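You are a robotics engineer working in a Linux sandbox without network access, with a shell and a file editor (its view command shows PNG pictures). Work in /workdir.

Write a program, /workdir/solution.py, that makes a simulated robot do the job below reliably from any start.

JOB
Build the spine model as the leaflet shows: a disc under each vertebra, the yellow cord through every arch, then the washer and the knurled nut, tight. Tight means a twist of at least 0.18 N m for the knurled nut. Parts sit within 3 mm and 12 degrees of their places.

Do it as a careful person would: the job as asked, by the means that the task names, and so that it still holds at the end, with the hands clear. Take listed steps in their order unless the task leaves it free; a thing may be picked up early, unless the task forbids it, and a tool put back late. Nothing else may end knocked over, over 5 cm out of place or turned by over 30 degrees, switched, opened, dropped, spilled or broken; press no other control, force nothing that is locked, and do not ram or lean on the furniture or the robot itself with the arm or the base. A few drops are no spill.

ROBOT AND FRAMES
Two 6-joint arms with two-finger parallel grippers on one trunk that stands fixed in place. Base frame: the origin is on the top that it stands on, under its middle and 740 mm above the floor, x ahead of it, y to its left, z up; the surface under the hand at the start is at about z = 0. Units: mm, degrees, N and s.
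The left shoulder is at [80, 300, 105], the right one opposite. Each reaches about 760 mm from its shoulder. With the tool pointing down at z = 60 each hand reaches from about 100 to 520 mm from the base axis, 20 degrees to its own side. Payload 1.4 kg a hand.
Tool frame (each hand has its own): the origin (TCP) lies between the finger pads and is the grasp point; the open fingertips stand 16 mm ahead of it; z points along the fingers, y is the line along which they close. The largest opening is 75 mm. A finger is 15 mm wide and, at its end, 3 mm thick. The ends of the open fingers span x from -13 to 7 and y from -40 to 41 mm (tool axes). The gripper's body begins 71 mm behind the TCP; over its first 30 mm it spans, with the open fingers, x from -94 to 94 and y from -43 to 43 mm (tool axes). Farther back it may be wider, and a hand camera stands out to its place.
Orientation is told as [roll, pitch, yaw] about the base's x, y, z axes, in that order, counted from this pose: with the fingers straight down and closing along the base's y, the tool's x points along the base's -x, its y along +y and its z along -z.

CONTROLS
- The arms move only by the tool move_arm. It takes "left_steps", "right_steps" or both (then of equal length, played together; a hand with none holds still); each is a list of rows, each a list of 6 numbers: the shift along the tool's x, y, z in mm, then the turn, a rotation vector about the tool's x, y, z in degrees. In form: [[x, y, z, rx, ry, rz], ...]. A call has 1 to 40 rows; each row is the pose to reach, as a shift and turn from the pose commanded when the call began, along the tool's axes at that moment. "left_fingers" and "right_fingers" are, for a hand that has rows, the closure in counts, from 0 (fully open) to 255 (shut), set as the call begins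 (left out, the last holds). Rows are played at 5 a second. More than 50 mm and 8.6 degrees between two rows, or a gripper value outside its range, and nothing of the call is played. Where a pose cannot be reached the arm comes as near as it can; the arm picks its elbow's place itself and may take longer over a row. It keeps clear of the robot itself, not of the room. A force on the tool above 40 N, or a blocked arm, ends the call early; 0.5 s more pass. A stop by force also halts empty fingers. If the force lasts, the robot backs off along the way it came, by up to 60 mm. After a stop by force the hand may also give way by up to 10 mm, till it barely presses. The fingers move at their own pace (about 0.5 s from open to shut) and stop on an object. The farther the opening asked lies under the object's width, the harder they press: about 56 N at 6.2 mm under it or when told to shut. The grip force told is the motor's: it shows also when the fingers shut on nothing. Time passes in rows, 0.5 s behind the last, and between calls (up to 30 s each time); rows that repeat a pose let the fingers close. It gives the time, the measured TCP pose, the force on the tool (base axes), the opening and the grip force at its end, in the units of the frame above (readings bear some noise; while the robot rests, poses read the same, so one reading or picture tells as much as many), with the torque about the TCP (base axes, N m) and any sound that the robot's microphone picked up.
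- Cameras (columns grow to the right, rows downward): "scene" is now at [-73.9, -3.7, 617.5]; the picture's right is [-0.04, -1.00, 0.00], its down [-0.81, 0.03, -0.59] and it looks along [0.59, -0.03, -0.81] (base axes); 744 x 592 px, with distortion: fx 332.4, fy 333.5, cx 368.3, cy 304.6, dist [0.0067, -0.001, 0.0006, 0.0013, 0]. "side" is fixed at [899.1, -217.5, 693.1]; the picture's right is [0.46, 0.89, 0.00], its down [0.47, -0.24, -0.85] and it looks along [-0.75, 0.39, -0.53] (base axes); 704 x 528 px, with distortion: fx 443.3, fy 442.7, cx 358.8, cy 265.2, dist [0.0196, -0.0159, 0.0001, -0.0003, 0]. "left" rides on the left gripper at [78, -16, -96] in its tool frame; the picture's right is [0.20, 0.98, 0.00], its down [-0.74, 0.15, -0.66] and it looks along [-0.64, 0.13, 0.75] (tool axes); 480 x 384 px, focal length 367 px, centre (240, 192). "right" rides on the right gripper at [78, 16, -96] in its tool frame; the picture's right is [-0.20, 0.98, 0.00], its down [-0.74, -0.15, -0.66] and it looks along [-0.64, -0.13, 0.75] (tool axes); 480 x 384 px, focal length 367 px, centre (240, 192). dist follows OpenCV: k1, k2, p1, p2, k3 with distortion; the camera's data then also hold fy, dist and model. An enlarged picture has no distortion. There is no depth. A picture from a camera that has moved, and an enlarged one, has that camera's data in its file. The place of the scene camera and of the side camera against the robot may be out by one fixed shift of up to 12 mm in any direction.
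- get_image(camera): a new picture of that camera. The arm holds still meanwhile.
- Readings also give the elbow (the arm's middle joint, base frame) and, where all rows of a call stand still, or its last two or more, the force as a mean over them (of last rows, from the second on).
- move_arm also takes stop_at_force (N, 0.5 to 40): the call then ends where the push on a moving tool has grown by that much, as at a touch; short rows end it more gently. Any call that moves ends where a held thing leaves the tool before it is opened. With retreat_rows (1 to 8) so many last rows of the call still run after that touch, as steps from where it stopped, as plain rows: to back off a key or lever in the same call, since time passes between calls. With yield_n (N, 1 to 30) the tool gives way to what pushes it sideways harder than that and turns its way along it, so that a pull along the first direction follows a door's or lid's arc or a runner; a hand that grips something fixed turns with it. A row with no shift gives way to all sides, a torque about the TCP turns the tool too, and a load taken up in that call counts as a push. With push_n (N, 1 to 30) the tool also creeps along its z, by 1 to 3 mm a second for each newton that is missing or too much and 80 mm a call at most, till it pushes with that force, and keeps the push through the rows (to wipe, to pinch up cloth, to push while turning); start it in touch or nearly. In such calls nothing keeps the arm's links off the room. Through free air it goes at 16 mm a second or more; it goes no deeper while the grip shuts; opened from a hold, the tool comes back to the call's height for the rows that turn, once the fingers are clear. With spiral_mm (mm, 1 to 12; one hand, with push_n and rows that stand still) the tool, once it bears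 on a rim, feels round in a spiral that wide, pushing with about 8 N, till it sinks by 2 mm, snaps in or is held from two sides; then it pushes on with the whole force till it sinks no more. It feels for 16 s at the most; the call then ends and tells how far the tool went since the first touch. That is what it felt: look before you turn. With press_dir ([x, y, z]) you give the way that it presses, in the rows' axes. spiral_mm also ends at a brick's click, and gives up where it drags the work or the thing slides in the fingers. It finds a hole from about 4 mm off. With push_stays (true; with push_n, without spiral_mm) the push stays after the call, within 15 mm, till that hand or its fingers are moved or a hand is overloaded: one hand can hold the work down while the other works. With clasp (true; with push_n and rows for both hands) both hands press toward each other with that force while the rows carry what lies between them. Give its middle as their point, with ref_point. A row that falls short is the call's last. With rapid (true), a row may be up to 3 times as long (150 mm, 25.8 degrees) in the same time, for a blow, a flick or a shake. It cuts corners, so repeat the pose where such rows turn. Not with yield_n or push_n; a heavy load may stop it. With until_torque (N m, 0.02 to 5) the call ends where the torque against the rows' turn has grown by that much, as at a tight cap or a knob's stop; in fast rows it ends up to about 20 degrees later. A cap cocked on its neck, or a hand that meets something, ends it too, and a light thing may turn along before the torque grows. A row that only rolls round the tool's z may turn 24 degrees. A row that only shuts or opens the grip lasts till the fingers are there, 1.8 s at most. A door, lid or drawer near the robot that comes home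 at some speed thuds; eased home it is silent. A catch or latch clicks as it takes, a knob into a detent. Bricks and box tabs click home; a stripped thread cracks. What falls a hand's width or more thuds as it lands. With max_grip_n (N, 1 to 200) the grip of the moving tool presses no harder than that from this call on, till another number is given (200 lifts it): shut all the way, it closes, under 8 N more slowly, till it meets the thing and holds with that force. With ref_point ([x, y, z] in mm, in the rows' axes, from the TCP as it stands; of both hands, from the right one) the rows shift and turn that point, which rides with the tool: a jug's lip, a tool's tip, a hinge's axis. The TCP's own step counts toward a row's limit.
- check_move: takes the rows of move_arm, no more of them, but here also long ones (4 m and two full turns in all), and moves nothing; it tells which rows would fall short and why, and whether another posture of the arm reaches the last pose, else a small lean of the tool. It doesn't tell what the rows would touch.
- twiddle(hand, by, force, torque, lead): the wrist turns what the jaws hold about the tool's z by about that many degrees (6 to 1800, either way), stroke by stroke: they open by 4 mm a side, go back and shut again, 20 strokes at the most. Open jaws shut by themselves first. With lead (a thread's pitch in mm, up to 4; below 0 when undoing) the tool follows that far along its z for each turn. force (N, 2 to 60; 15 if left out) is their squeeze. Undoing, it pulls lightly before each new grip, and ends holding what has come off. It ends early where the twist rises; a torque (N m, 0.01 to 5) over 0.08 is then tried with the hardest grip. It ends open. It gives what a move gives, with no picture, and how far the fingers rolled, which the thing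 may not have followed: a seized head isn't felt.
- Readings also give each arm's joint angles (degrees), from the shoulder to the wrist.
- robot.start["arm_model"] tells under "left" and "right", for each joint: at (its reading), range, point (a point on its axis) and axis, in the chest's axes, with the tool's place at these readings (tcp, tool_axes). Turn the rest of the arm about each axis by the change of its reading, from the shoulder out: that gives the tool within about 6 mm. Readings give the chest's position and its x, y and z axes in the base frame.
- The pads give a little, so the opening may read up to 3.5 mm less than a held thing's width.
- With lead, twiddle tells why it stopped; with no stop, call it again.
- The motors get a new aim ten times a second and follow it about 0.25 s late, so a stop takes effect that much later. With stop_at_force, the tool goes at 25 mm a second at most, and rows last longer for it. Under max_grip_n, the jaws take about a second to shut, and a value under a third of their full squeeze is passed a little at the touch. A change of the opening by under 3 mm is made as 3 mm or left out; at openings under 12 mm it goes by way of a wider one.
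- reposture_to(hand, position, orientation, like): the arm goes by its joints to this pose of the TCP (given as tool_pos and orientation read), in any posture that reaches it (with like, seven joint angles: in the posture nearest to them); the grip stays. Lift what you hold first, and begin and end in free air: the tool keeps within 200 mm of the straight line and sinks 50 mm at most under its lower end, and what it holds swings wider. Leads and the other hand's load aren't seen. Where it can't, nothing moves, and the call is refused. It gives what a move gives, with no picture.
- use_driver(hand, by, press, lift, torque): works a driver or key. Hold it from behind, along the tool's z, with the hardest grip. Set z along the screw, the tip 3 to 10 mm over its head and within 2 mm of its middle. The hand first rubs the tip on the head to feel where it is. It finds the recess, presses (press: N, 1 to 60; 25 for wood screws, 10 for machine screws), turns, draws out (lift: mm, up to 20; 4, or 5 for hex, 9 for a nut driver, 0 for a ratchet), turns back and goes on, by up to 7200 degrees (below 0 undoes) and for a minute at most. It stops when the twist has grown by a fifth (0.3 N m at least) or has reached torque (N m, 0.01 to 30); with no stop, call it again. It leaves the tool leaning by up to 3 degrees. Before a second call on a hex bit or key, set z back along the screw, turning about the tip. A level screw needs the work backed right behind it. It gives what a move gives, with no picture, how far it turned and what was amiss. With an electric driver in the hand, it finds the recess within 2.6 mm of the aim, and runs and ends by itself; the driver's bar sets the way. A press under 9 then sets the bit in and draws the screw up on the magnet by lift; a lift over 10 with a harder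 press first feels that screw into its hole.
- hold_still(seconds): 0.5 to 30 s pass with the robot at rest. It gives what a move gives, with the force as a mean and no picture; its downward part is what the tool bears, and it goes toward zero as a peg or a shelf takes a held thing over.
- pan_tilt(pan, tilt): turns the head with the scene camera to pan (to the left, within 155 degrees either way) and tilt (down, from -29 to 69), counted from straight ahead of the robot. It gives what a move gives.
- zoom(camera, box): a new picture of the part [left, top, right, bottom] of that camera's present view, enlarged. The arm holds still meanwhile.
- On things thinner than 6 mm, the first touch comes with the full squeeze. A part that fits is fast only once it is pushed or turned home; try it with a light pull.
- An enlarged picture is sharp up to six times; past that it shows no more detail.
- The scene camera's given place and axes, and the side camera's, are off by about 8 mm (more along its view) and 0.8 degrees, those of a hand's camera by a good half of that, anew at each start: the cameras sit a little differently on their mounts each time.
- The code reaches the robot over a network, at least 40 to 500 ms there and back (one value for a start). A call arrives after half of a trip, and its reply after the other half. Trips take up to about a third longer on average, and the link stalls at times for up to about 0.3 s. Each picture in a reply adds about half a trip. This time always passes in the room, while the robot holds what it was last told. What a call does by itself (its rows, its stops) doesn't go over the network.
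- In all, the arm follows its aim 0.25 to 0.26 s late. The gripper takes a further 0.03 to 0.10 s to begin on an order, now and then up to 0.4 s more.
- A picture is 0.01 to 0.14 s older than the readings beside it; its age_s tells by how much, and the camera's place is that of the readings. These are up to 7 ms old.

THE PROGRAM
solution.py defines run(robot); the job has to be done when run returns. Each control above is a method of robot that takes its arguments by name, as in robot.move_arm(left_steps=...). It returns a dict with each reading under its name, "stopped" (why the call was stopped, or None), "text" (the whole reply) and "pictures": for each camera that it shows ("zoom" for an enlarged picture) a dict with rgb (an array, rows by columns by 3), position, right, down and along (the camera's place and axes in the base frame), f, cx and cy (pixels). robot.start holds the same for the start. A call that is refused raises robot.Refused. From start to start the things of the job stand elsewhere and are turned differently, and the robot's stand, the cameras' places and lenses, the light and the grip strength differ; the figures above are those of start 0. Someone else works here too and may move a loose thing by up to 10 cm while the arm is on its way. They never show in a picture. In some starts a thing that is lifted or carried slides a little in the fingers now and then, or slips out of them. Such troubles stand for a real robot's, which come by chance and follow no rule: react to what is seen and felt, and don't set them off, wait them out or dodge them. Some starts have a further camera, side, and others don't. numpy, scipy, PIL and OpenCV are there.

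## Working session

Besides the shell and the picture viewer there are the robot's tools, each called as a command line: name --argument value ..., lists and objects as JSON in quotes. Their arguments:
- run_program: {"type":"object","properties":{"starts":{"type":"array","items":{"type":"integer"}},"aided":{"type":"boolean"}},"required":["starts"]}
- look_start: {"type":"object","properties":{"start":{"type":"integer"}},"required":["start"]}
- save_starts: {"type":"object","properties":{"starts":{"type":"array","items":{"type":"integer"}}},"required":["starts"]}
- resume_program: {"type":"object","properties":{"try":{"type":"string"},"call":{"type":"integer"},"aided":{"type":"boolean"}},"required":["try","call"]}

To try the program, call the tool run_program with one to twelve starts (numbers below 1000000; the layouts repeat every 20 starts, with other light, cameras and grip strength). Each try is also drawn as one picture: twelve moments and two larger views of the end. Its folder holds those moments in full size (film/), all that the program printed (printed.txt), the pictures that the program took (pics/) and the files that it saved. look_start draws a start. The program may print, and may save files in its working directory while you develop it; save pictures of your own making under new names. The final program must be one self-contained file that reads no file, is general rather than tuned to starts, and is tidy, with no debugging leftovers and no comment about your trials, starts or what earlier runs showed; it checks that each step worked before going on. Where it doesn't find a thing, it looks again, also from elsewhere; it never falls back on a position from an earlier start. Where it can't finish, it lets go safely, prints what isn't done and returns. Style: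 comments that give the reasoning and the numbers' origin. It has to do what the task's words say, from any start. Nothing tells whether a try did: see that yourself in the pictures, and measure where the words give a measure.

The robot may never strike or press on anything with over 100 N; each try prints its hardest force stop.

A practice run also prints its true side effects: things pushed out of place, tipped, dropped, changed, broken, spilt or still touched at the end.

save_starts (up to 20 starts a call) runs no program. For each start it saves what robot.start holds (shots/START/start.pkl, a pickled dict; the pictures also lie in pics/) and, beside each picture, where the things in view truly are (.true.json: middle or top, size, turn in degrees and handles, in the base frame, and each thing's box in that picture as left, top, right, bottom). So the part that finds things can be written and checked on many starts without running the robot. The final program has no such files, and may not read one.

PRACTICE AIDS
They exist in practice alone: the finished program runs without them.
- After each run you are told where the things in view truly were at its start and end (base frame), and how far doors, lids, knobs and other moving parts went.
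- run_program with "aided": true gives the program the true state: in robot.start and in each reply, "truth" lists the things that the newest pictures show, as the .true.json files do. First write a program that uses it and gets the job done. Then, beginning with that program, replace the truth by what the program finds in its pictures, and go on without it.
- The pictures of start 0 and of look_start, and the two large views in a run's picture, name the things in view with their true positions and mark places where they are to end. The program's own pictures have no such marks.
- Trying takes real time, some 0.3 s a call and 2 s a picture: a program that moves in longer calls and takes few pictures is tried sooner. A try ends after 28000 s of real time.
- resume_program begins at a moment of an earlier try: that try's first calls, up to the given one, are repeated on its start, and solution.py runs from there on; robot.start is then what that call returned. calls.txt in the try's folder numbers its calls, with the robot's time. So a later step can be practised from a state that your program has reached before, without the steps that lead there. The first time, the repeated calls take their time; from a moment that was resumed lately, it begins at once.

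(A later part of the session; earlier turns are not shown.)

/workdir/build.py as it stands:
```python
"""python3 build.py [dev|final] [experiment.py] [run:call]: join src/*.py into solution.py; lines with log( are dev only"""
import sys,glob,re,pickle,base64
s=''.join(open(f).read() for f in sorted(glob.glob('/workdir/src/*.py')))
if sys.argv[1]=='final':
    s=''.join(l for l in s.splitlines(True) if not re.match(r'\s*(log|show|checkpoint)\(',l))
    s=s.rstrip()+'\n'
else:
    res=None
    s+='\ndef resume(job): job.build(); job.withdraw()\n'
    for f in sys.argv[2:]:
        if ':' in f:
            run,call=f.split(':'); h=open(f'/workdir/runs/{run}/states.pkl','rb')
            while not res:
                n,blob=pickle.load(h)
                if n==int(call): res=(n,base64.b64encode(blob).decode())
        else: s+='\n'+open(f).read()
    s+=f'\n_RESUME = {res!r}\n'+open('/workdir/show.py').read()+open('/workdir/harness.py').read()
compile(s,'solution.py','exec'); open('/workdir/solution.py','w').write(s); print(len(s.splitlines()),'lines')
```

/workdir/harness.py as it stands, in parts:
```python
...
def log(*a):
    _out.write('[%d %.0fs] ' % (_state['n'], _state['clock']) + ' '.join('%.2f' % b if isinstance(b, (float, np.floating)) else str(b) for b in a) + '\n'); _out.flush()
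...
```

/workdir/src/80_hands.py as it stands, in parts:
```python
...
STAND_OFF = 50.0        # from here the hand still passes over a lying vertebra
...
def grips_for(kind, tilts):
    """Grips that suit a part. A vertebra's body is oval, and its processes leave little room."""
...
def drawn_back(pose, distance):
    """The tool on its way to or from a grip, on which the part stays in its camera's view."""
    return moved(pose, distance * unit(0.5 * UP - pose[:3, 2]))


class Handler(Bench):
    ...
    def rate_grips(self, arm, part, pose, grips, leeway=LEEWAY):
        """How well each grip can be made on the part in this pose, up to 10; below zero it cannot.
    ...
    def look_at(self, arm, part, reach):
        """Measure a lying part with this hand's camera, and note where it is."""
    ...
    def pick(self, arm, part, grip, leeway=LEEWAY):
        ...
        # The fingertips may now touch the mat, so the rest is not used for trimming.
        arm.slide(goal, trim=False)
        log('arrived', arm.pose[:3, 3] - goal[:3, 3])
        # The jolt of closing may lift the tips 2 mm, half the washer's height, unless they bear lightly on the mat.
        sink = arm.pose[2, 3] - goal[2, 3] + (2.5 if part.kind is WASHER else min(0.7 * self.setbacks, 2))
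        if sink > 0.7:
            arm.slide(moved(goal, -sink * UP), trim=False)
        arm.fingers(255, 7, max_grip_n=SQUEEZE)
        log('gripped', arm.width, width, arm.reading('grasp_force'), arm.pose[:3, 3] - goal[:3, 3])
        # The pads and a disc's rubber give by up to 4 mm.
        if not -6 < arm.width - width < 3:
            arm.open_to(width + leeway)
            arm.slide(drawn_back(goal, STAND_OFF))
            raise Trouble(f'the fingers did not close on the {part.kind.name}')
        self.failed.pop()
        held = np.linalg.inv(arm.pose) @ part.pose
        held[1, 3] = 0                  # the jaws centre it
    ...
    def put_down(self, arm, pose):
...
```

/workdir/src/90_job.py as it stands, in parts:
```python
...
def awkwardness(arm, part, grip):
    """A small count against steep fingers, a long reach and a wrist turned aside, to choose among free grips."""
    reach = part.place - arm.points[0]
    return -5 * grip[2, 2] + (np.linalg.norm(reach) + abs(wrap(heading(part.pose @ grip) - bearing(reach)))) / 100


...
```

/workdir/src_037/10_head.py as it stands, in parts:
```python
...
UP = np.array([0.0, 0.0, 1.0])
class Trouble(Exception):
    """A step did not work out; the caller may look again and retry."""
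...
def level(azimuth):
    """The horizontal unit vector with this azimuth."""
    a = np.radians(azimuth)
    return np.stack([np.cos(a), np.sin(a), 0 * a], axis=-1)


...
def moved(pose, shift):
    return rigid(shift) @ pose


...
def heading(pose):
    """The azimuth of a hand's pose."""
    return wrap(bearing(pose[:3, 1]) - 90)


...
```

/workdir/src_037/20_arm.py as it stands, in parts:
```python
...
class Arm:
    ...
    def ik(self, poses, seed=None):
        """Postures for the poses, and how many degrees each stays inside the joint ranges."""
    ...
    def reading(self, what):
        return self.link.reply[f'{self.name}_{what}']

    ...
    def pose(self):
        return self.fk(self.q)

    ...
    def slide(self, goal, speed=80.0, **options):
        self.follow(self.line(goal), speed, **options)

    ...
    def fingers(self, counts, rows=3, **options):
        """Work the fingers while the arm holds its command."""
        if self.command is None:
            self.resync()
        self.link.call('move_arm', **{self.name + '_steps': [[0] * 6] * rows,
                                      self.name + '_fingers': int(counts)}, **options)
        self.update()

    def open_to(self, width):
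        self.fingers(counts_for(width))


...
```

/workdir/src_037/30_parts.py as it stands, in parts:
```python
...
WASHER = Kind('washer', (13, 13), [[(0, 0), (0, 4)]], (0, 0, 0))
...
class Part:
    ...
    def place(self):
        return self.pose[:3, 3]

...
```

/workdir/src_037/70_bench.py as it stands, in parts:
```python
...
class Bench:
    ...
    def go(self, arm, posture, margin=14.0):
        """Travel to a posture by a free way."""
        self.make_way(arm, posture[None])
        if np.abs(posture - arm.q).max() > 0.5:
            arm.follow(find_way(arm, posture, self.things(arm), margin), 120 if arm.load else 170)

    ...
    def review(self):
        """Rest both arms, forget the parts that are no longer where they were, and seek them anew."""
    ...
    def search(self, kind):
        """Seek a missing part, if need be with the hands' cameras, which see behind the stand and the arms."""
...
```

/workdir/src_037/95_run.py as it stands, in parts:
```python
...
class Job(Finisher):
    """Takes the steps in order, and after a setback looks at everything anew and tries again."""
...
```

run_program --starts '[25,30,65,86,95,102,116]'

```text
start 25: the program ran to its end; ended at 471 s after 232 calls; force stops 0; side effects: none; picture: runs/039_start25/film.png
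truly, at the start (base frame, mm): spine stand middle [279.0, 3.0, 129.0], turned -90.0 degrees; spinal disc middle [222.0, 123.0, 14.0], turned -90.0 degrees; purple vertebra middle [398.0, -231.0, 22.0], turned 80.0 degrees; spinal disc middle [327.0, 228.0, 14.0], turned -90.0 degrees; blue vertebra middle [353.0, 124.0, 22.0], turned -100.0 degrees; spinal disc middle [396.0, 254.0, 14.0], turned -44.0 degrees; green vertebra middle [229.0, -136.0, 22.0], turned -85.0 degrees; spinal disc middle [210.0, -238.0, 14.0], turned -106.0 degrees; orange vertebra middle [228.0, 212.0, 22.0], turned -98.0 degrees; spinal disc middle [277.0, -229.0, 14.0], turned -90.0 degrees; red vertebra middle [339.0, -121.0, 22.0], turned -96.0 degrees; thick washer middle [412.0, 78.0, 12.0], turned -90.0 degrees; knurled nut middle [439.0, -109.0, 18.0], turned -96.0 degrees; muscle stimulator middle [289.0, -390.0, 59.0], turned 1.0 degrees; blue shorts middle [491.0, 418.0, 33.0], its own corners (two of the hem, then the upper outer ends) [[542.0, 410.0, 1.0], [534.0, 530.0, 1.0], [425.0, 541.0, 5.0], [402.0, 391.0, 3.0]], the middle of its top edge [472.0, 496.0, 1.0], 19% lying open; suction unit middle [549.0, -386.0, 59.0], turned 1.0 degrees
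truly, at the end (base frame, mm): spine stand middle [279.0, 3.0, 129.0], turned -90.0 degrees; spinal disc middle [219.0, 123.0, 14.0], turned -92.0 degrees; purple vertebra middle [398.0, -231.0, 22.0], turned 80.0 degrees; spinal disc middle [327.0, 228.0, 14.0], turned -90.0 degrees; blue vertebra middle [354.0, 124.0, 22.0], turned -100.0 degrees; spinal disc middle [396.0, 254.0, 14.0], turned -44.0 degrees; green vertebra middle [229.0, -136.0, 22.0], turned -85.0 degrees; spinal disc middle [210.0, -238.0, 14.0], turned -106.0 degrees; orange vertebra middle [229.0, 212.0, 22.0], turned -98.0 degrees; spinal disc middle [277.0, -229.0, 14.0], turned -90.0 degrees; red vertebra middle [339.0, -121.0, 22.0], turned -96.0 degrees; thick washer middle [297.0, 170.0, 12.0], turned 133.0 degrees; knurled nut middle [439.0, -109.0, 18.0], turned -96.0 degrees; green plug middle [192.0, -480.0, 17.0], turned 91.0 degrees; muscle stimulator middle [289.0, -390.0, 59.0], turned 1.0 degrees; green lead middle [420.0, -476.0, 13.0]

start 30: the program ran to its end; ended at 183 s after 105 calls; force stops 0; side effects: none; picture: runs/039_start30/film.png
truly, at the start (base frame, mm): spine stand middle [330.0, -18.0, 129.0], turned -93.0 degrees; spinal disc middle [291.0, 115.0, 14.0], turned -76.0 degrees; purple vertebra middle [427.0, -234.0, 22.0], turned -83.0 degrees; spinal disc middle [393.0, 222.0, 14.0], turned -131.0 degrees; blue vertebra middle [412.0, 98.0, 22.0], turned -103.0 degrees; spinal disc middle [488.0, 207.0, 14.0], turned -158.0 degrees; green vertebra middle [272.0, -154.0, 22.0], turned -88.0 degrees; spinal disc middle [252.0, -250.0, 14.0], turned -161.0 degrees; orange vertebra middle [259.0, 249.0, 24.0], turned 173.0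 degrees; spinal disc middle [328.0, -286.0, 14.0], turned -70.0 degrees; red vertebra middle [383.0, -146.0, 22.0], turned -99.0 degrees; thick washer middle [554.0, 217.0, 2.0], turned 56.0 degrees; knurled nut middle [487.0, -77.0, 18.0], turned -70.0 degrees; muscle stimulator middle [302.0, -382.0, 59.0], turned -3.0 degrees; suction unit middle [562.0, -397.0, 59.0], turned -3.0 degrees; electrotherapy board middle [427.0, -479.0, 5.0], turned -3.0 degrees
truly, at the end (base frame, mm): spine stand middle [330.0, -18.0, 129.0], turned -93.0 degrees; spinal disc middle [291.0, 115.0, 14.0], turned -76.0 degrees; purple vertebra middle [427.0, -234.0, 22.0], turned -83.0 degrees; spinal disc middle [393.0, 222.0, 14.0], turned -131.0 degrees; blue vertebra middle [412.0, 98.0, 22.0], turned -103.0 degrees; spinal disc middle [440.0, 162.0, 14.0], turned -158.0 degrees; green vertebra middle [272.0, -154.0, 22.0], turned -88.0 degrees; spinal disc middle [252.0, -250.0, 14.0], turned -161.0 degrees; orange vertebra middle [259.0, 249.0, 24.0], turned 173.0 degrees; spinal disc middle [328.0, -286.0, 14.0], turned -70.0 degrees; red vertebra middle [383.0, -146.0, 22.0], turned -99.0 degrees; thick washer middle [583.0, 193.0, 2.0], turned 65.0 degrees; knurled nut middle [487.0, -77.0, 18.0], turned -70.0 degrees; green plug middle [199.0, -464.0, 17.0], turned 87.0 degrees; yellow plug middle [197.0, -495.0, 17.0], turned 87.0 degrees; muscle stimulator middle [302.0, -382.0, 59.0], turned -3.0 degrees

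start 65: the program ran to its end; ended at 473 s after 232 calls; force stops 0; side effects: none; picture: runs/039_start65/film.png
truly, at the start (base frame, mm): spine stand middle [279.0, 3.0, 129.0], turned -90.0 degrees; spinal disc middle [222.0, 123.0, 14.0], turned -90.0 degrees; purple vertebra middle [398.0, -231.0, 22.0], turned 80.0 degrees; spinal disc middle [327.0, 228.0, 14.0], turned -90.0 degrees; blue vertebra middle [353.0, 124.0, 22.0], turned -100.0 degrees; spinal disc middle [396.0, 254.0, 14.0], turned -44.0 degrees; green vertebra middle [229.0, -136.0, 22.0], turned -85.0 degrees; spinal disc middle [210.0, -238.0, 14.0], turned -106.0 degrees; orange vertebra middle [228.0, 212.0, 22.0], turned -98.0 degrees; spinal disc middle [277.0, -229.0, 14.0], turned -90.0 degrees; red vertebra middle [339.0, -121.0, 22.0], turned -96.0 degrees; thick washer middle [412.0, 78.0, 12.0], turned -90.0 degrees; knurled nut middle [439.0, -109.0, 18.0], turned -96.0 degrees; muscle stimulator middle [289.0, -390.0, 59.0], turned 1.0 degrees; blue shorts middle [491.0, 418.0, 33.0], its own corners (two of the hem, then the upper outer ends) [[542.0, 410.0, 1.0], [534.0, 530.0, 1.0], [425.0, 541.0, 5.0], [402.0, 391.0, 3.0]], the middle of its top edge [472.0, 496.0, 1.0], 19% lying open; suction unit middle [549.0, -386.0, 59.0], turned 1.0 degrees
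truly, at the end (base frame, mm): spine stand middle [279.0, 3.0, 129.0], turned -90.0 degrees; spinal disc middle [236.0, 97.0, 14.0], turned -90.0 degrees; purple vertebra middle [398.0, -231.0, 22.0], turned 80.0 degrees; spinal disc middle [327.0, 228.0, 14.0], turned -90.0 degrees; blue vertebra middle [353.0, 124.0, 22.0], turned -100.0 degrees; spinal disc middle [396.0, 254.0, 14.0], turned -44.0 degrees; green vertebra middle [229.0, -136.0, 22.0], turned -85.0 degrees; spinal disc middle [210.0, -238.0, 14.0], turned -106.0 degrees; orange vertebra middle [229.0, 212.0, 22.0], turned -98.0 degrees; spinal disc middle [277.0, -229.0, 14.0], turned -90.0 degrees; red vertebra middle [339.0, -121.0, 22.0], turned -96.0 degrees; thick washer middle [297.0, 171.0, 12.0], turned -113.0 degrees; knurled nut middle [439.0, -109.0, 18.0], turned -96.0 degrees; muscle stimulator middle [289.0, -390.0, 59.0], turned 1.0 degrees; yellow lead middle [421.0, -507.0, 13.0]; black lead middle [421.0, -537.0, 13.0]

start 86: the program ran to its end; ended at 453 s after 224 calls; force stops 0; side effects: none; picture: runs/039_start86/film.png
truly, at the start (base frame, mm): spine stand middle [345.0, 2.0, 129.0], turned -89.0 degrees; spinal disc middle [312.0, 121.0, 14.0], turned 40.0 degrees; purple vertebra middle [459.0, -205.0, 22.0], turned -79.0 degrees; spinal disc middle [391.0, 268.0, 14.0], turned 24.0 degrees; blue vertebra middle [416.0, 125.0, 22.0], turned -99.0 degrees; spinal disc middle [545.0, 266.0, 4.0], turned 7.0 degrees; green vertebra middle [298.0, -138.0, 22.0], turned -84.0 degrees; spinal disc middle [269.0, -229.0, 14.0], turned -90.0 degrees; orange vertebra middle [290.0, 210.0, 22.0], turned -97.0 degrees; spinal disc middle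 [344.0, -265.0, 14.0], turned -61.0 degrees; red vertebra middle [407.0, -121.0, 22.0], turned -95.0 degrees; thick washer middle [472.0, 203.0, 12.0], turned -80.0 degrees; knurled nut middle [513.0, -110.0, 18.0], turned 23.0 degrees; muscle stimulator middle [360.0, -366.0, 59.0], turned 2.0 degrees; electrotherapy board middle [493.0, -453.0, 5.0], turned 2.0 degrees; blue shorts middle [554.0, 444.0, 33.0], its own corners (two of the hem, then the upper outer ends) [[605.0, 437.0, 1.0], [595.0, 556.0, 1.0], [487.0, 566.0, 5.0], [465.0, 416.0, 3.0]], the middle of its top edge [533.0, 522.0, 1.0], 19% lying open
truly, at the end (base frame, mm): spine stand middle [345.0, 2.0, 129.0], turned -89.0 degrees; spinal disc middle [312.0, 121.0, 14.0], turned 40.0 degrees; purple vertebra middle [459.0, -205.0, 22.0], turned -79.0 degrees; spinal disc middle [391.0, 268.0, 14.0], turned 24.0 degrees; blue vertebra middle [417.0, 124.0, 22.0], turned -99.0 degrees; spinal disc middle [545.0, 266.0, 4.0], turned 7.0 degrees; green vertebra middle [298.0, -138.0, 22.0], turned -84.0 degrees; spinal disc middle [269.0, -229.0, 14.0], turned -90.0 degrees; orange vertebra middle [290.0, 209.0, 22.0], turned -98.0 degrees; spinal disc middle [344.0, -265.0, 14.0], turned -61.0 degrees; red vertebra middle [407.0, -121.0, 22.0], turned -95.0 degrees; thick washer middle [356.0, 169.0, 12.0], turned -65.0 degrees; knurled nut middle [513.0, -110.0, 18.0], turned 23.0 degrees; yellow plug middle [265.0, -488.0, 17.0], turned 92.0 degrees; black plug middle [265.0, -519.0, 17.0], turned 95.0 degrees; green plug middle [264.0, -457.0, 17.0], turned 92.0 degrees

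start 95: the program ran to its end; ended at 377 s after 217 calls; force stops 0; side effects: none; picture: runs/039_start95/film.png
truly, at the start (base frame, mm): spine stand middle [323.0, -12.0, 129.0], turned -95.0 degrees; spinal disc middle [271.0, 126.0, 14.0], turned -127.0 degrees; purple vertebra middle [413.0, -232.0, 22.0], turned -85.0 degrees; spinal disc middle [399.0, 231.0, 14.0], turned 31.0 degrees; blue vertebra middle [373.0, 122.0, 22.0], turned 177.0 degrees; spinal disc middle [550.0, 206.0, 4.0], turned -179.0 degrees; green vertebra middle [260.0, -147.0, 22.0], turned -90.0 degrees; spinal disc middle [205.0, -261.0, 14.0], turned 122.0 degrees; orange vertebra middle [299.0, 257.0, 22.0], turned -19.0 degrees; spinal disc middle [281.0, -272.0, 14.0], turned 105.0 degrees; red vertebra middle [371.0, -142.0, 22.0], turned -101.0 degrees; thick washer middle [491.0, 84.0, 12.0], turned 38.0 degrees; knurled nut middle [453.0, -126.0, 18.0], turned 164.0 degrees; muscle stimulator middle [275.0, -391.0, 59.0], turned -6.0 degrees; suction unit middle [534.0, -420.0, 59.0], turned -6.0 degrees; blue shorts middle [579.0, 384.0, 33.0], its own corners (two of the hem, then the upper outer ends) [[629.0, 370.0, 1.0], [636.0, 489.0, 1.0], [530.0, 514.0, 5.0], [488.0, 369.0, 3.0]], the middle of its top edge [570.0, 464.0, 1.0], 19% lying open
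truly, at the end (base frame, mm): spine stand middle [323.0, -12.0, 129.0], turned -95.0 degrees; spinal disc middle [271.0, 126.0, 14.0], turned -127.0 degrees; purple vertebra middle [413.0, -232.0, 22.0], turned -85.0 degrees; spinal disc middle [399.0, 231.0, 14.0], turned 31.0 degrees; blue vertebra middle [373.0, 122.0, 22.0], turned 177.0 degrees; spinal disc middle [550.0, 206.0, 4.0], turned -179.0 degrees; green vertebra middle [260.0, -147.0, 22.0], turned -90.0 degrees; spinal disc middle [205.0, -261.0, 14.0], turned 122.0 degrees; orange vertebra middle [299.0, 257.0, 22.0], turned -19.0 degrees; spinal disc middle [281.0, -272.0, 14.0], turned 105.0 degrees; red vertebra middle [371.0, -142.0, 22.0], turned -101.0 degrees; thick washer middle [326.0, 167.0, 12.0], turned 87.0 degrees; knurled nut middle [453.0, -126.0, 18.0], turned 164.0 degrees; muscle stimulator middle [275.0, -391.0, 59.0], turned -6.0 degrees; yellow lead middle [391.0, -524.0, 13.0]; black lead middle [387.0, -554.0, 13.0]

start 102: the program ran to its end; ended at 440 s after 221 calls; force stops 0; side effects: none; picture: runs/039_start102/film.png
truly, at the start (base frame, mm): spine stand middle [315.0, 14.0, 129.0], turned -88.0 degrees; spinal disc middle [253.0, 131.0, 14.0], turned -88.0 degrees; purple vertebra middle [433.0, -192.0, 22.0], turned -78.0 degrees; spinal disc middle [353.0, 241.0, 14.0], turned -88.0 degrees; blue vertebra middle [384.0, 137.0, 22.0], turned -98.0 degrees; spinal disc middle [469.0, 290.0, 13.0], turned 131.0 degrees; green vertebra middle [270.0, -128.0, 22.0], turned -83.0 degrees; spinal disc middle [233.0, -225.0, 14.0], turned -88.0 degrees; orange vertebra middle [267.0, 243.0, 22.0], turned 178.0 degrees; spinal disc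 middle [293.0, -222.0, 14.0], turned 1.0 degrees; red vertebra middle [380.0, -108.0, 22.0], turned -94.0 degrees; thick washer middle [467.0, 180.0, 12.0], turned -17.0 degrees; knurled nut middle [482.0, -32.0, 18.0], turned -76.0 degrees; muscle stimulator middle [324.0, -351.0, 59.0], turned 2.0 degrees; green lead middle [457.0, -433.0, 13.0]; electrotherapy board middle [457.0, -436.0, 5.0], turned 2.0 degrees
truly, at the end (base frame, mm): spine stand middle [315.0, 14.0, 129.0], turned -88.0 degrees; spinal disc middle [252.0, 131.0, 14.0], turned -88.0 degrees; purple vertebra middle [433.0, -192.0, 22.0], turned -78.0 degrees; spinal disc middle [353.0, 241.0, 14.0], turned -88.0 degrees; blue vertebra middle [384.0, 137.0, 22.0], turned -98.0 degrees; spinal disc middle [470.0, 291.0, 12.0], turned 133.0 degrees; green vertebra middle [271.0, -128.0, 22.0], turned -83.0 degrees; spinal disc middle [233.0, -225.0, 14.0], turned -88.0 degrees; orange vertebra middle [267.0, 243.0, 22.0], turned 178.0 degrees; spinal disc middle [293.0, -222.0, 14.0], turned 1.0 degrees; red vertebra middle [380.0, -108.0, 22.0], turned -94.0 degrees; thick washer middle [326.0, 181.0, 12.0], turned -49.0 degrees; knurled nut middle [482.0, -32.0, 18.0], turned -76.0 degrees; yellow plug middle [230.0, -475.0, 17.0], turned 93.0 degrees; black plug middle [231.0, -505.0, 17.0], turned 96.0 degrees; green plug middle [229.0, -444.0, 17.0], turned 93.0 degrees

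start 116: the program ran to its end; ended at 409 s after 242 calls; force stops 0; side effects: none; picture: runs/039_start116/film.png
truly, at the start (base frame, mm): spine stand middle [353.0, -27.0, 129.0], turned -94.0 degrees; spinal disc middle [283.0, 90.0, 14.0], turned 156.0 degrees; purple vertebra middle [448.0, -244.0, 22.0], turned -84.0 degrees; spinal disc middle [416.0, 195.0, 14.0], turned -94.0 degrees; blue vertebra middle [435.0, 88.0, 22.0], turned -104.0 degrees; spinal disc middle [499.0, 198.0, 14.0], turned -160.0 degrees; green vertebra middle [293.0, -163.0, 22.0], turned -89.0 degrees; spinal disc middle [270.0, -283.0, 14.0], turned 177.0 degrees; orange vertebra middle [317.0, 185.0, 22.0], turned -102.0 degrees; spinal disc middle [335.0, -258.0, 14.0], turned -94.0 degrees; red vertebra middle [404.0, -155.0, 22.0], turned -100.0 degrees; thick washer middle [582.0, 203.0, 2.0], turned -99.0 degrees; knurled nut middle [477.0, -68.0, 18.0], turned 76.0 degrees; muscle stimulator middle [318.0, -375.0, 59.0], turned -4.0 degrees; suction unit middle [577.0, -395.0, 59.0], turned -4.0 degrees; electrotherapy board middle [441.0, -475.0, 5.0], turned -4.0 degrees
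truly, at the end (base frame, mm): spine stand middle [353.0, -27.0, 129.0], turned -94.0 degrees; spinal disc middle [283.0, 90.0, 14.0], turned 156.0 degrees; purple vertebra middle [448.0, -244.0, 22.0], turned -84.0 degrees; spinal disc middle [416.0, 195.0, 14.0], turned -94.0 degrees; blue vertebra middle [435.0, 88.0, 22.0], turned -104.0 degrees; spinal disc middle [499.0, 198.0, 14.0], turned -160.0 degrees; green vertebra middle [293.0, -163.0, 22.0], turned -89.0 degrees; spinal disc middle [270.0, -283.0, 14.0], turned 177.0 degrees; orange vertebra middle [317.0, 185.0, 22.0], turned -102.0 degrees; spinal disc middle [335.0, -258.0, 14.0], turned -94.0 degrees; red vertebra middle [404.0, -155.0, 22.0], turned -100.0 degrees; thick washer middle [377.0, 141.0, 12.0], turned -79.0 degrees; knurled nut middle [478.0, -68.0, 18.0], turned 76.0 degrees; muscle stimulator middle [318.0, -375.0, 59.0], turned -4.0 degrees; yellow lead middle [438.0, -504.0, 13.0]; black lead middle [436.0, -534.0, 13.0]
```

```bash
cd /workdir; for r in runs/039_*; do echo "== ${r:9} carried $(grep -c CARRIED $r/out.txt) z: $(grep '] gripped' $r/out.txt | sed -E 's/ *\]$//' | awk '{printf "%s ",$NF}')"; grep -E "TROUBLE|LOST" $r/out.txt | cut -c1-120; done; grep -vE "trim|\] cal|checkpoint" runs/039_start30/out.txt | tail -22 | cut -c1-170; ./py '
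J=load_state("039_start30",stream("runs/039_start30/states.pkl")[-1][0],Replay("039_start30"))
for p in J.loose:
    if p.kind is WASHER: print(p.place,apply(np.linalg.inv(J.leaflet),p.place))
'
```

```text
== start102 carried 9 z: -1.09 -1.07 -1.13 -1.09 -0.13 -1.45 -0.92 -0.98 -1.02 
== start116 carried 9 z: -0.98 1.78 -0.16 -0.98 -0.5 -0.45 -0.45 -0.49 -0.49 -0.78 
[96 161s] TROUBLE the fingers did not close on the washer
== start25 carried 9 z: -0.55 -0.2 2.11 0.24 -0.26 -0.59 -0.42 -0.74 -0.38 -0.57 
[105 212s] TROUBLE the fingers did not close on the washer
== start30 carried 0 z: -1.29 -1.34 
[79 142s] TROUBLE the fingers did not close on the washer
[97 173s] TROUBLE the fingers did not close on the washer
[104 177s] TROUBLE no hand can get at the washer
[104 177s] LOST no hand can get at the washer
== start65 carried 9 z: -1.26 -0.37 -1.15 0.03 -0.29 1.91 -0.46 -0.04 -0.47 0.02 
[156 319s] TROUBLE the fingers did not close on the washer
== start86 carried 9 z: -0.28 -1.15 -1.1 -1.15 -0.99 -1.1 -1.01 -1.27 -0.73 
== start95 carried 9 z: -0.56 -1.58 -1.09 -1.59 -1.61 -1.65 -1.44 -1.15 -1.35 
[14 14s] found washer 0.82 [552.17 200.18   0.  ] 0.00 0.00
[68 118s] rod [315.13 -30.86   9.99] cord [ 30.52  -3.81 215.87] -7.12
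[69 118s] mat 0.71 [339.76 -34.35  10.01] -6.00 [ 179.27   -1.23  -10.      0.   -304.      0.  ]
[69 118s] fetch washer left 0.80 [559.33 192.1   -2.97] az -40.00 above 16.97
[72 130s] look washer 0.72 [558.46 193.03  -2.34] [-0.86  0.93  0.63] -0.55 0.00
[75 134s] arrived [-1.34  0.35 -1.39]
[77 139s] gripped 0.80 26.00 0.30 [-1.74 -0.88 -1.29]
[79 142s] TROUBLE the fingers did not close on the washer
[87 148s] base 0.69 [ 0.01 -0.06  0.  ] -0.00
[87 148s] found purple vertebra 0.71 [ 382.93 -255.9    10.  ] 4.50 0.00
[87 148s] found disc 0.90 [442.07 141.86  10.  ] 0.00 0.00
[87 148s] found washer 0.80 [572.78 177.1    0.  ] 0.00 0.00
[87 148s] shift washer left 7.00 8.75 [-0.71 -0.07 -0.71] -50.00
[90 161s] look washer 0.65 [576.29 178.31  -2.56] [ 3.51  1.21 -2.56] 0.41 0.00
[93 165s] arrived [-1.87  0.75 -0.71]
[95 169s] gripped 0.10 25.94 0.10 [ 2.72 -0.77 -1.34]
[97 173s] TROUBLE the fingers did not close on the washer
[104 177s] base 0.69 [ 0.01 -0.07  0.  ] -0.00
[104 177s] found washer 0.71 [583.99 166.4    0.  ] 0.00 0.00
[104 177s] TROUBLE no hand can get at the washer
[104 177s] LOST no hand can get at the washer
[105 183s] cpu 33.42 wall 209.61
[576.29 178.31  -2.56] [ 33.74 237.45  -2.57]
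```

```bash
cd /workdir && cat > x_wash2.py <<'EOF'
MINUTES = 45
import itertools
def _build(self):
    arm = self.arms[0]; home = None
    combos = list(itertools.product((7.5, 14, 25), (-3, 0, 3), (-1, 1, 3)))
    np.random.default_rng(int(self.stand[0, 3] * 100)).shuffle(combos)
    for squeeze, along, sink in combos:
        try:
            if not any(p.kind is WASHER for p in self.loose): self.search(WASHER)
            part = [p for p in self.loose if p.kind is WASHER][0]
            grips = grips_for(WASHER, (45,))
            r = self.rate_grips(arm, part, part.pose, grips)
            if r.max() <= 0: log('LOST'); return
            grip = grips[np.argmax(r - 99 * (r <= 0) - [awkwardness(arm, part, g) for g in grips])]
            arm.open_to(40)
            self.go(arm, arm.ik(drawn_back(part.pose @ grip, STAND_OFF))[0])
            self.look_at(arm, part, 12)
            if home is None: home = part.pose.copy()
            goal = moved(part.pose @ grip, along * level(heading(part.pose @ grip)) + max(0, -sink) * UP)
            arm.slide(drawn_back(goal, 24)); arm.slide(drawn_back(goal, 8)); arm.slide(goal, trim=False)
            s = arm.pose[2, 3] - goal[2, 3] + max(0, sink)
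            if s > 0.7: arm.slide(moved(goal, -s * UP), trim=False)
            a = arm.pose[:3, 3] - (part.pose @ grip)[:3, 3]
            arm.fingers(255, 15 if squeeze < 8 else 7, max_grip_n=squeeze)
            b = arm.pose[:3, 3] - (part.pose @ grip)[:3, 3]; u = level(heading(goal))
            w, f = arm.width, arm.reading('grasp_force')
            self.loose.remove(part)
            try: arm.slide(drawn_back(arm.pose, STAND_OFF))
            finally: log('TEST', squeeze, along, sink, a @ u, a[2], b @ u, b[2], w, f, arm.width, part.place[2])
            if arm.width < 18: raise Trouble('missed')
            arm.load, arm.grip = (part, np.linalg.inv(grip)), grip
            self.put_down(arm, home if self.rate_grips(arm, part, home, [grip])[0] > 0 else part.pose)
        except Trouble as t:
            log('TROUBLE', t); arm.load = None; self.review()
Job.build = _build
EOF
python3 build.py dev x_wash2.py
```

```text
2307 lines
```

run_program --starts '[25,65,3,51,109,117]'

```text
start 25: the program ran to its end; ended at 773 s after 460 calls; force stops 0; side effects: none; picture: runs/040_start25/film.png
truly, at the start (base frame, mm): spine stand middle [279.0, 3.0, 129.0], turned -90.0 degrees; spinal disc middle [222.0, 123.0, 14.0], turned -90.0 degrees; purple vertebra middle [398.0, -231.0, 22.0], turned 80.0 degrees; spinal disc middle [327.0, 228.0, 14.0], turned -90.0 degrees; blue vertebra middle [353.0, 124.0, 22.0], turned -100.0 degrees; spinal disc middle [396.0, 254.0, 14.0], turned -44.0 degrees; green vertebra middle [229.0, -136.0, 22.0], turned -85.0 degrees; spinal disc middle [210.0, -238.0, 14.0], turned -106.0 degrees; orange vertebra middle [228.0, 212.0, 22.0], turned -98.0 degrees; spinal disc middle [277.0, -229.0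, 14.0], turned -90.0 degrees; red vertebra middle [339.0, -121.0, 22.0], turned -96.0 degrees; thick washer middle [412.0, 78.0, 12.0], turned -90.0 degrees; knurled nut middle [439.0, -109.0, 18.0], turned -96.0 degrees; muscle stimulator middle [289.0, -390.0, 59.0], turned 1.0 degrees; blue shorts middle [491.0, 418.0, 33.0], its own corners (two of the hem, then the upper outer ends) [[542.0, 410.0, 1.0], [534.0, 530.0, 1.0], [425.0, 541.0, 5.0], [402.0, 391.0, 3.0]], the middle of its top edge [472.0, 496.0, 1.0], 19% lying open; suction unit middle [549.0, -386.0, 59.0], turned 1.0 degrees
truly, at the end (base frame, mm): spine stand middle [279.0, 3.0, 129.0], turned -90.0 degrees; spinal disc middle [222.0, 123.0, 14.0], turned -90.0 degrees; purple vertebra middle [398.0, -231.0, 22.0], turned 80.0 degrees; spinal disc middle [327.0, 228.0, 14.0], turned -90.0 degrees; blue vertebra middle [353.0, 124.0, 22.0], turned -100.0 degrees; spinal disc middle [396.0, 254.0, 14.0], turned -44.0 degrees; green vertebra middle [229.0, -136.0, 22.0], turned -85.0 degrees; spinal disc middle [210.0, -238.0, 14.0], turned -106.0 degrees; orange vertebra middle [229.0, 212.0, 22.0], turned -98.0 degrees; spinal disc middle [277.0, -229.0, 14.0], turned -90.0 degrees; red vertebra middle [339.0, -121.0, 22.0], turned -96.0 degrees; thick washer middle [415.0, 76.0, 12.0], turned -66.0 degrees; knurled nut middle [439.0, -109.0, 18.0], turned -96.0 degrees; green plug middle [192.0, -480.0, 17.0], turned 91.0 degrees; muscle stimulator middle [289.0, -390.0, 59.0], turned 1.0 degrees; green lead middle [420.0, -476.0, 13.0]

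start 65: the program ran to its end; ended at 676 s after 412 calls; force stops 0; side effects: none; picture: runs/040_start65/film.png
truly, at the start (base frame, mm): spine stand middle [279.0, 3.0, 129.0], turned -90.0 degrees; spinal disc middle [222.0, 123.0, 14.0], turned -90.0 degrees; purple vertebra middle [398.0, -231.0, 22.0], turned 80.0 degrees; spinal disc middle [327.0, 228.0, 14.0], turned -90.0 degrees; blue vertebra middle [353.0, 124.0, 22.0], turned -100.0 degrees; spinal disc middle [396.0, 254.0, 14.0], turned -44.0 degrees; green vertebra middle [229.0, -136.0, 22.0], turned -85.0 degrees; spinal disc middle [210.0, -238.0, 14.0], turned -106.0 degrees; orange vertebra middle [228.0, 212.0, 22.0], turned -98.0 degrees; spinal disc middle [277.0, -229.0, 14.0], turned -90.0 degrees; red vertebra middle [339.0, -121.0, 22.0], turned -96.0 degrees; thick washer middle [412.0, 78.0, 12.0], turned -90.0 degrees; knurled nut middle [439.0, -109.0, 18.0], turned -96.0 degrees; muscle stimulator middle [289.0, -390.0, 59.0], turned 1.0 degrees; blue shorts middle [491.0, 418.0, 33.0], its own corners (two of the hem, then the upper outer ends) [[542.0, 410.0, 1.0], [534.0, 530.0, 1.0], [425.0, 541.0, 5.0], [402.0, 391.0, 3.0]], the middle of its top edge [472.0, 496.0, 1.0], 19% lying open; suction unit middle [549.0, -386.0, 59.0], turned 1.0 degrees
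truly, at the end (base frame, mm): spine stand middle [279.0, 3.0, 129.0], turned -90.0 degrees; spinal disc middle [222.0, 123.0, 14.0], turned -90.0 degrees; purple vertebra middle [398.0, -231.0, 22.0], turned 80.0 degrees; spinal disc middle [327.0, 228.0, 14.0], turned -90.0 degrees; blue vertebra middle [352.0, 127.0, 22.0], turned -94.0 degrees; spinal disc middle [396.0, 254.0, 14.0], turned -44.0 degrees; green vertebra middle [229.0, -136.0, 22.0], turned -85.0 degrees; spinal disc middle [210.0, -238.0, 14.0], turned -106.0 degrees; orange vertebra middle [228.0, 212.0, 22.0], turned -98.0 degrees; spinal disc middle [277.0, -229.0, 14.0], turned -90.0 degrees; red vertebra middle [339.0, -121.0, 22.0], turned -96.0 degrees; thick washer middle [402.0, 84.0, 12.0], turned -89.0 degrees; knurled nut middle [439.0, -109.0, 18.0], turned -96.0 degrees; muscle stimulator middle [289.0, -390.0, 59.0], turned 1.0 degrees; yellow lead middle [421.0, -507.0, 13.0]; black lead middle [421.0, -537.0, 13.0]

start 3: the program ran to its end; ended at 727 s after 456 calls; force stops 0; side effects: none; picture: runs/040_start3/film.png
truly, at the start (base frame, mm): spine stand middle [294.0, 6.0, 129.0], turned -82.0 degrees; spinal disc middle [267.0, 107.0, 14.0], turned 101.0 degrees; purple vertebra middle [431.0, -187.0, 22.0], turned -72.0 degrees; spinal disc middle [311.0, 236.0, 14.0], turned -82.0 degrees; blue vertebra middle [351.0, 136.0, 22.0], turned -92.0 degrees; spinal disc middle [434.0, 169.0, 14.0], turned 12.0 degrees; green vertebra middle [263.0, -139.0, 22.0], turned -77.0 degrees; spinal disc middle [235.0, -239.0, 14.0], turned -82.0 degrees; orange vertebra middle [215.0, 206.0, 22.0], turned -90.0 degrees; spinal disc middle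 [324.0, -224.0, 14.0], turned -82.0 degrees; red vertebra middle [370.0, -109.0, 22.0], turned -88.0 degrees; thick washer middle [415.0, 99.0, 12.0], turned -82.0 degrees; knurled nut middle [435.0, -40.0, 18.0], turned -82.0 degrees; muscle stimulator middle [330.0, -374.0, 59.0], turned 6.0 degrees; blue shorts middle [455.0, 449.0, 33.0], its own corners (two of the hem, then the upper outer ends) [[507.0, 446.0, 1.0], [487.0, 564.0, 1.0], [378.0, 565.0, 5.0], [369.0, 414.0, 3.0]], the middle of its top edge [429.0, 525.0, 1.0], 19% lying open; green lead middle [468.0, -447.0, 13.0]
truly, at the end (base frame, mm): spine stand middle [294.0, 6.0, 129.0], turned -82.0 degrees; spinal disc middle [267.0, 107.0, 14.0], turned 101.0 degrees; purple vertebra middle [431.0, -187.0, 22.0], turned -72.0 degrees; spinal disc middle [311.0, 236.0, 14.0], turned -82.0 degrees; blue vertebra middle [349.0, 146.0, 22.0], turned -79.0 degrees; spinal disc middle [434.0, 169.0, 14.0], turned 12.0 degrees; green vertebra middle [263.0, -139.0, 22.0], turned -77.0 degrees; spinal disc middle [235.0, -239.0, 14.0], turned -82.0 degrees; orange vertebra middle [215.0, 205.0, 22.0], turned -90.0 degrees; spinal disc middle [324.0, -224.0, 14.0], turned -82.0 degrees; red vertebra middle [370.0, -109.0, 22.0], turned -88.0 degrees; thick washer middle [420.0, 95.0, 12.0], turned -107.0 degrees; knurled nut middle [435.0, -40.0, 18.0], turned -82.0 degrees; green plug middle [241.0, -473.0, 17.0], turned 97.0 degrees; yellow plug middle [245.0, -504.0, 17.0], turned 97.0 degrees; black plug middle [248.0, -534.0, 17.0], turned 100.0 degrees

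start 51: the program ran to its end; ended at 784 s after 450 calls; force stops 0; side effects: none; picture: runs/040_start51/film.png
truly, at the start (base frame, mm): spine stand middle [284.0, -9.0, 129.0], turned -86.0 degrees; spinal disc middle [219.0, 107.0, 14.0], turned -86.0 degrees; purple vertebra middle [406.0, -211.0, 22.0], turned -76.0 degrees; spinal disc middle [317.0, 219.0, 14.0], turned -86.0 degrees; blue vertebra middle [350.0, 116.0, 22.0], turned -96.0 degrees; spinal disc middle [414.0, 278.0, 11.0], turned 154.0 degrees; green vertebra middle [216.0, -154.0, 22.0], turned 88.0 degrees; spinal disc middle [207.0, -249.0, 14.0], turned -86.0 degrees; orange vertebra middle [198.0, 201.0, 22.0], turned -31.0 degrees; spinal disc middle [313.0, -213.0, 14.0], turned -175.0 degrees; red vertebra middle [351.0, -129.0, 22.0], turned -92.0 degrees; thick washer middle [411.0, 75.0, 12.0], turned -86.0 degrees; knurled nut middle [447.0, -84.0, 18.0], turned 109.0 degrees; muscle stimulator middle [300.0, -373.0, 59.0], turned 4.0 degrees; suction unit middle [560.0, -356.0, 59.0], turned 4.0 degrees; blue shorts middle [463.0, 444.0, 33.0], its own corners (two of the hem, then the upper outer ends) [[515.0, 439.0, 1.0], [500.0, 557.0, 1.0], [391.0, 563.0, 5.0], [376.0, 412.0, 3.0]], the middle of its top edge [440.0, 521.0, 1.0], 19% lying open
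truly, at the end (base frame, mm): spine stand middle [284.0, -9.0, 129.0], turned -86.0 degrees; spinal disc middle [219.0, 107.0, 14.0], turned -86.0 degrees; purple vertebra middle [406.0, -211.0, 22.0], turned -76.0 degrees; spinal disc middle [317.0, 219.0, 14.0], turned -86.0 degrees; blue vertebra middle [350.0, 116.0, 22.0], turned -96.0 degrees; spinal disc middle [414.0, 279.0, 11.0], turned 154.0 degrees; green vertebra middle [216.0, -154.0, 22.0], turned 88.0 degrees; spinal disc middle [207.0, -249.0, 14.0], turned -86.0 degrees; orange vertebra middle [198.0, 201.0, 22.0], turned -31.0 degrees; spinal disc middle [313.0, -213.0, 14.0], turned -175.0 degrees; red vertebra middle [351.0, -129.0, 22.0], turned -92.0 degrees; thick washer middle [413.0, 74.0, 12.0], turned -129.0 degrees; knurled nut middle [447.0, -84.0, 18.0], turned 109.0 degrees; green plug middle [208.0, -468.0, 17.0], turned 94.0 degrees; yellow plug middle [210.0, -499.0, 17.0], turned 94.0 degrees; black plug middle [212.0, -529.0, 17.0], turned 98.0 degrees

start 109: the program ran to its end; ended at 522 s after 356 calls; force stops 0; side effects: none; picture: runs/040_start109/film.png
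truly, at the start (base frame, mm): spine stand middle [317.0, -2.0, 129.0], turned -86.0 degrees; spinal disc middle [261.0, 96.0, 14.0], turned 180.0 degrees; purple vertebra middle [441.0, -204.0, 22.0], turned -76.0 degrees; spinal disc middle [345.0, 269.0, 14.0], turned 85.0 degrees; blue vertebra middle [383.0, 123.0, 22.0], turned -96.0 degrees; spinal disc middle [544.0, 287.0, 4.0], turned 119.0 degrees; green vertebra middle [277.0, -145.0, 22.0], turned -81.0 degrees; spinal disc middle [242.0, -243.0, 14.0], turned -86.0 degrees; orange vertebra middle [254.0, 265.0, 22.0], turned 1.0 degrees; spinal disc middle [316.0, -251.0, 14.0], turned -103.0 degrees; red vertebra middle [386.0, -122.0, 22.0], turned -92.0 degrees; thick washer middle [445.0, 82.0, 12.0], turned -86.0 degrees; knurled nut middle [453.0, 21.0, 18.0], turned -61.0 degrees; muscle stimulator middle [337.0, -365.0, 59.0], turned 3.0 degrees; electrotherapy board middle [472.0, -448.0, 5.0], turned 3.0 degrees; blue shorts middle [509.0, 450.0, 33.0], its own corners (two of the hem, then the upper outer ends) [[561.0, 444.0, 1.0], [548.0, 563.0, 1.0], [439.0, 570.0, 5.0], [421.0, 420.0, 3.0]], the middle of its top edge [487.0, 528.0, 1.0], 19% lying open
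truly, at the end (base frame, mm): spine stand middle [317.0, -2.0, 129.0], turned -86.0 degrees; spinal disc middle [261.0, 96.0, 14.0], turned 180.0 degrees; purple vertebra middle [441.0, -204.0, 22.0], turned -76.0 degrees; spinal disc middle [345.0, 269.0, 14.0], turned 85.0 degrees; blue vertebra middle [383.0, 123.0, 22.0], turned -96.0 degrees; spinal disc middle [544.0, 287.0, 4.0], turned 119.0 degrees; green vertebra middle [277.0, -145.0, 22.0], turned -81.0 degrees; spinal disc middle [242.0, -243.0, 14.0], turned -86.0 degrees; orange vertebra middle [254.0, 265.0, 22.0], turned 1.0 degrees; spinal disc middle [316.0, -251.0, 14.0], turned -103.0 degrees; red vertebra middle [386.0, -122.0, 22.0], turned -92.0 degrees; thick washer middle [426.0, 102.0, 12.0], turned -86.0 degrees; knurled nut middle [453.0, 21.0, 18.0], turned -61.0 degrees; red plug middle [248.0, -551.0, 17.0], turned 94.0 degrees; blue plug middle [250.0, -582.0, 17.0], turned 95.0 degrees; muscle stimulator middle [337.0, -365.0, 59.0], turned 3.0 degrees

start 117: the program ran to its end; ended at 744 s after 444 calls; force stops 0; side effects: none; picture: runs/040_start117/film.png
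truly, at the start (base frame, mm): spine stand middle [310.0, 46.0, 129.0], turned -83.0 degrees; spinal disc middle [246.0, 191.0, 14.0], turned 142.0 degrees; purple vertebra middle [443.0, -150.0, 22.0], turned -73.0 degrees; spinal disc middle [331.0, 276.0, 14.0], turned -83.0 degrees; blue vertebra middle [369.0, 175.0, 22.0], turned -93.0 degrees; spinal disc middle [429.0, 310.0, 14.0], turned 53.0 degrees; green vertebra middle [251.0, -108.0, 22.0], turned 87.0 degrees; spinal disc middle [246.0, -198.0, 14.0], turned -83.0 degrees; orange vertebra middle [205.0, 300.0, 24.0], turned -129.0 degrees; spinal disc middle [335.0, -184.0, 14.0], turned -83.0 degrees; red vertebra middle [383.0, -70.0, 22.0], turned -89.0 degrees; thick washer middle [433.0, 137.0, 12.0], turned -83.0 degrees; knurled nut middle [481.0, -62.0, 18.0], turned -119.0 degrees; muscle stimulator middle [346.0, -317.0, 59.0], turned 7.0 degrees; electrotherapy board middle [485.0, -391.0, 5.0], turned 7.0 degrees; yellow lead middle [488.0, -420.0, 13.0]
truly, at the end (base frame, mm): spine stand middle [310.0, 46.0, 129.0], turned -83.0 degrees; spinal disc middle [246.0, 191.0, 14.0], turned 142.0 degrees; purple vertebra middle [443.0, -150.0, 22.0], turned -73.0 degrees; spinal disc middle [331.0, 276.0, 14.0], turned -83.0 degrees; blue vertebra middle [369.0, 175.0, 22.0], turned -93.0 degrees; spinal disc middle [429.0, 310.0, 14.0], turned 53.0 degrees; green vertebra middle [251.0, -108.0, 22.0], turned 87.0 degrees; spinal disc middle [246.0, -198.0, 14.0], turned -83.0 degrees; orange vertebra middle [206.0, 301.0, 24.0], turned -128.0 degrees; spinal disc middle [335.0, -184.0, 14.0], turned -83.0 degrees; red vertebra middle [384.0, -70.0, 22.0], turned -89.0 degrees;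 thick washer middle [431.0, 136.0, 12.0], turned -111.0 degrees; knurled nut middle [481.0, -62.0, 18.0], turned -119.0 degrees; black plug middle [265.0, -477.0, 17.0], turned 101.0 degrees; red plug middle [269.0, -508.0, 17.0], turned 97.0 degrees; yellow plug middle [262.0, -447.0, 17.0], turned 97.0 degrees
```

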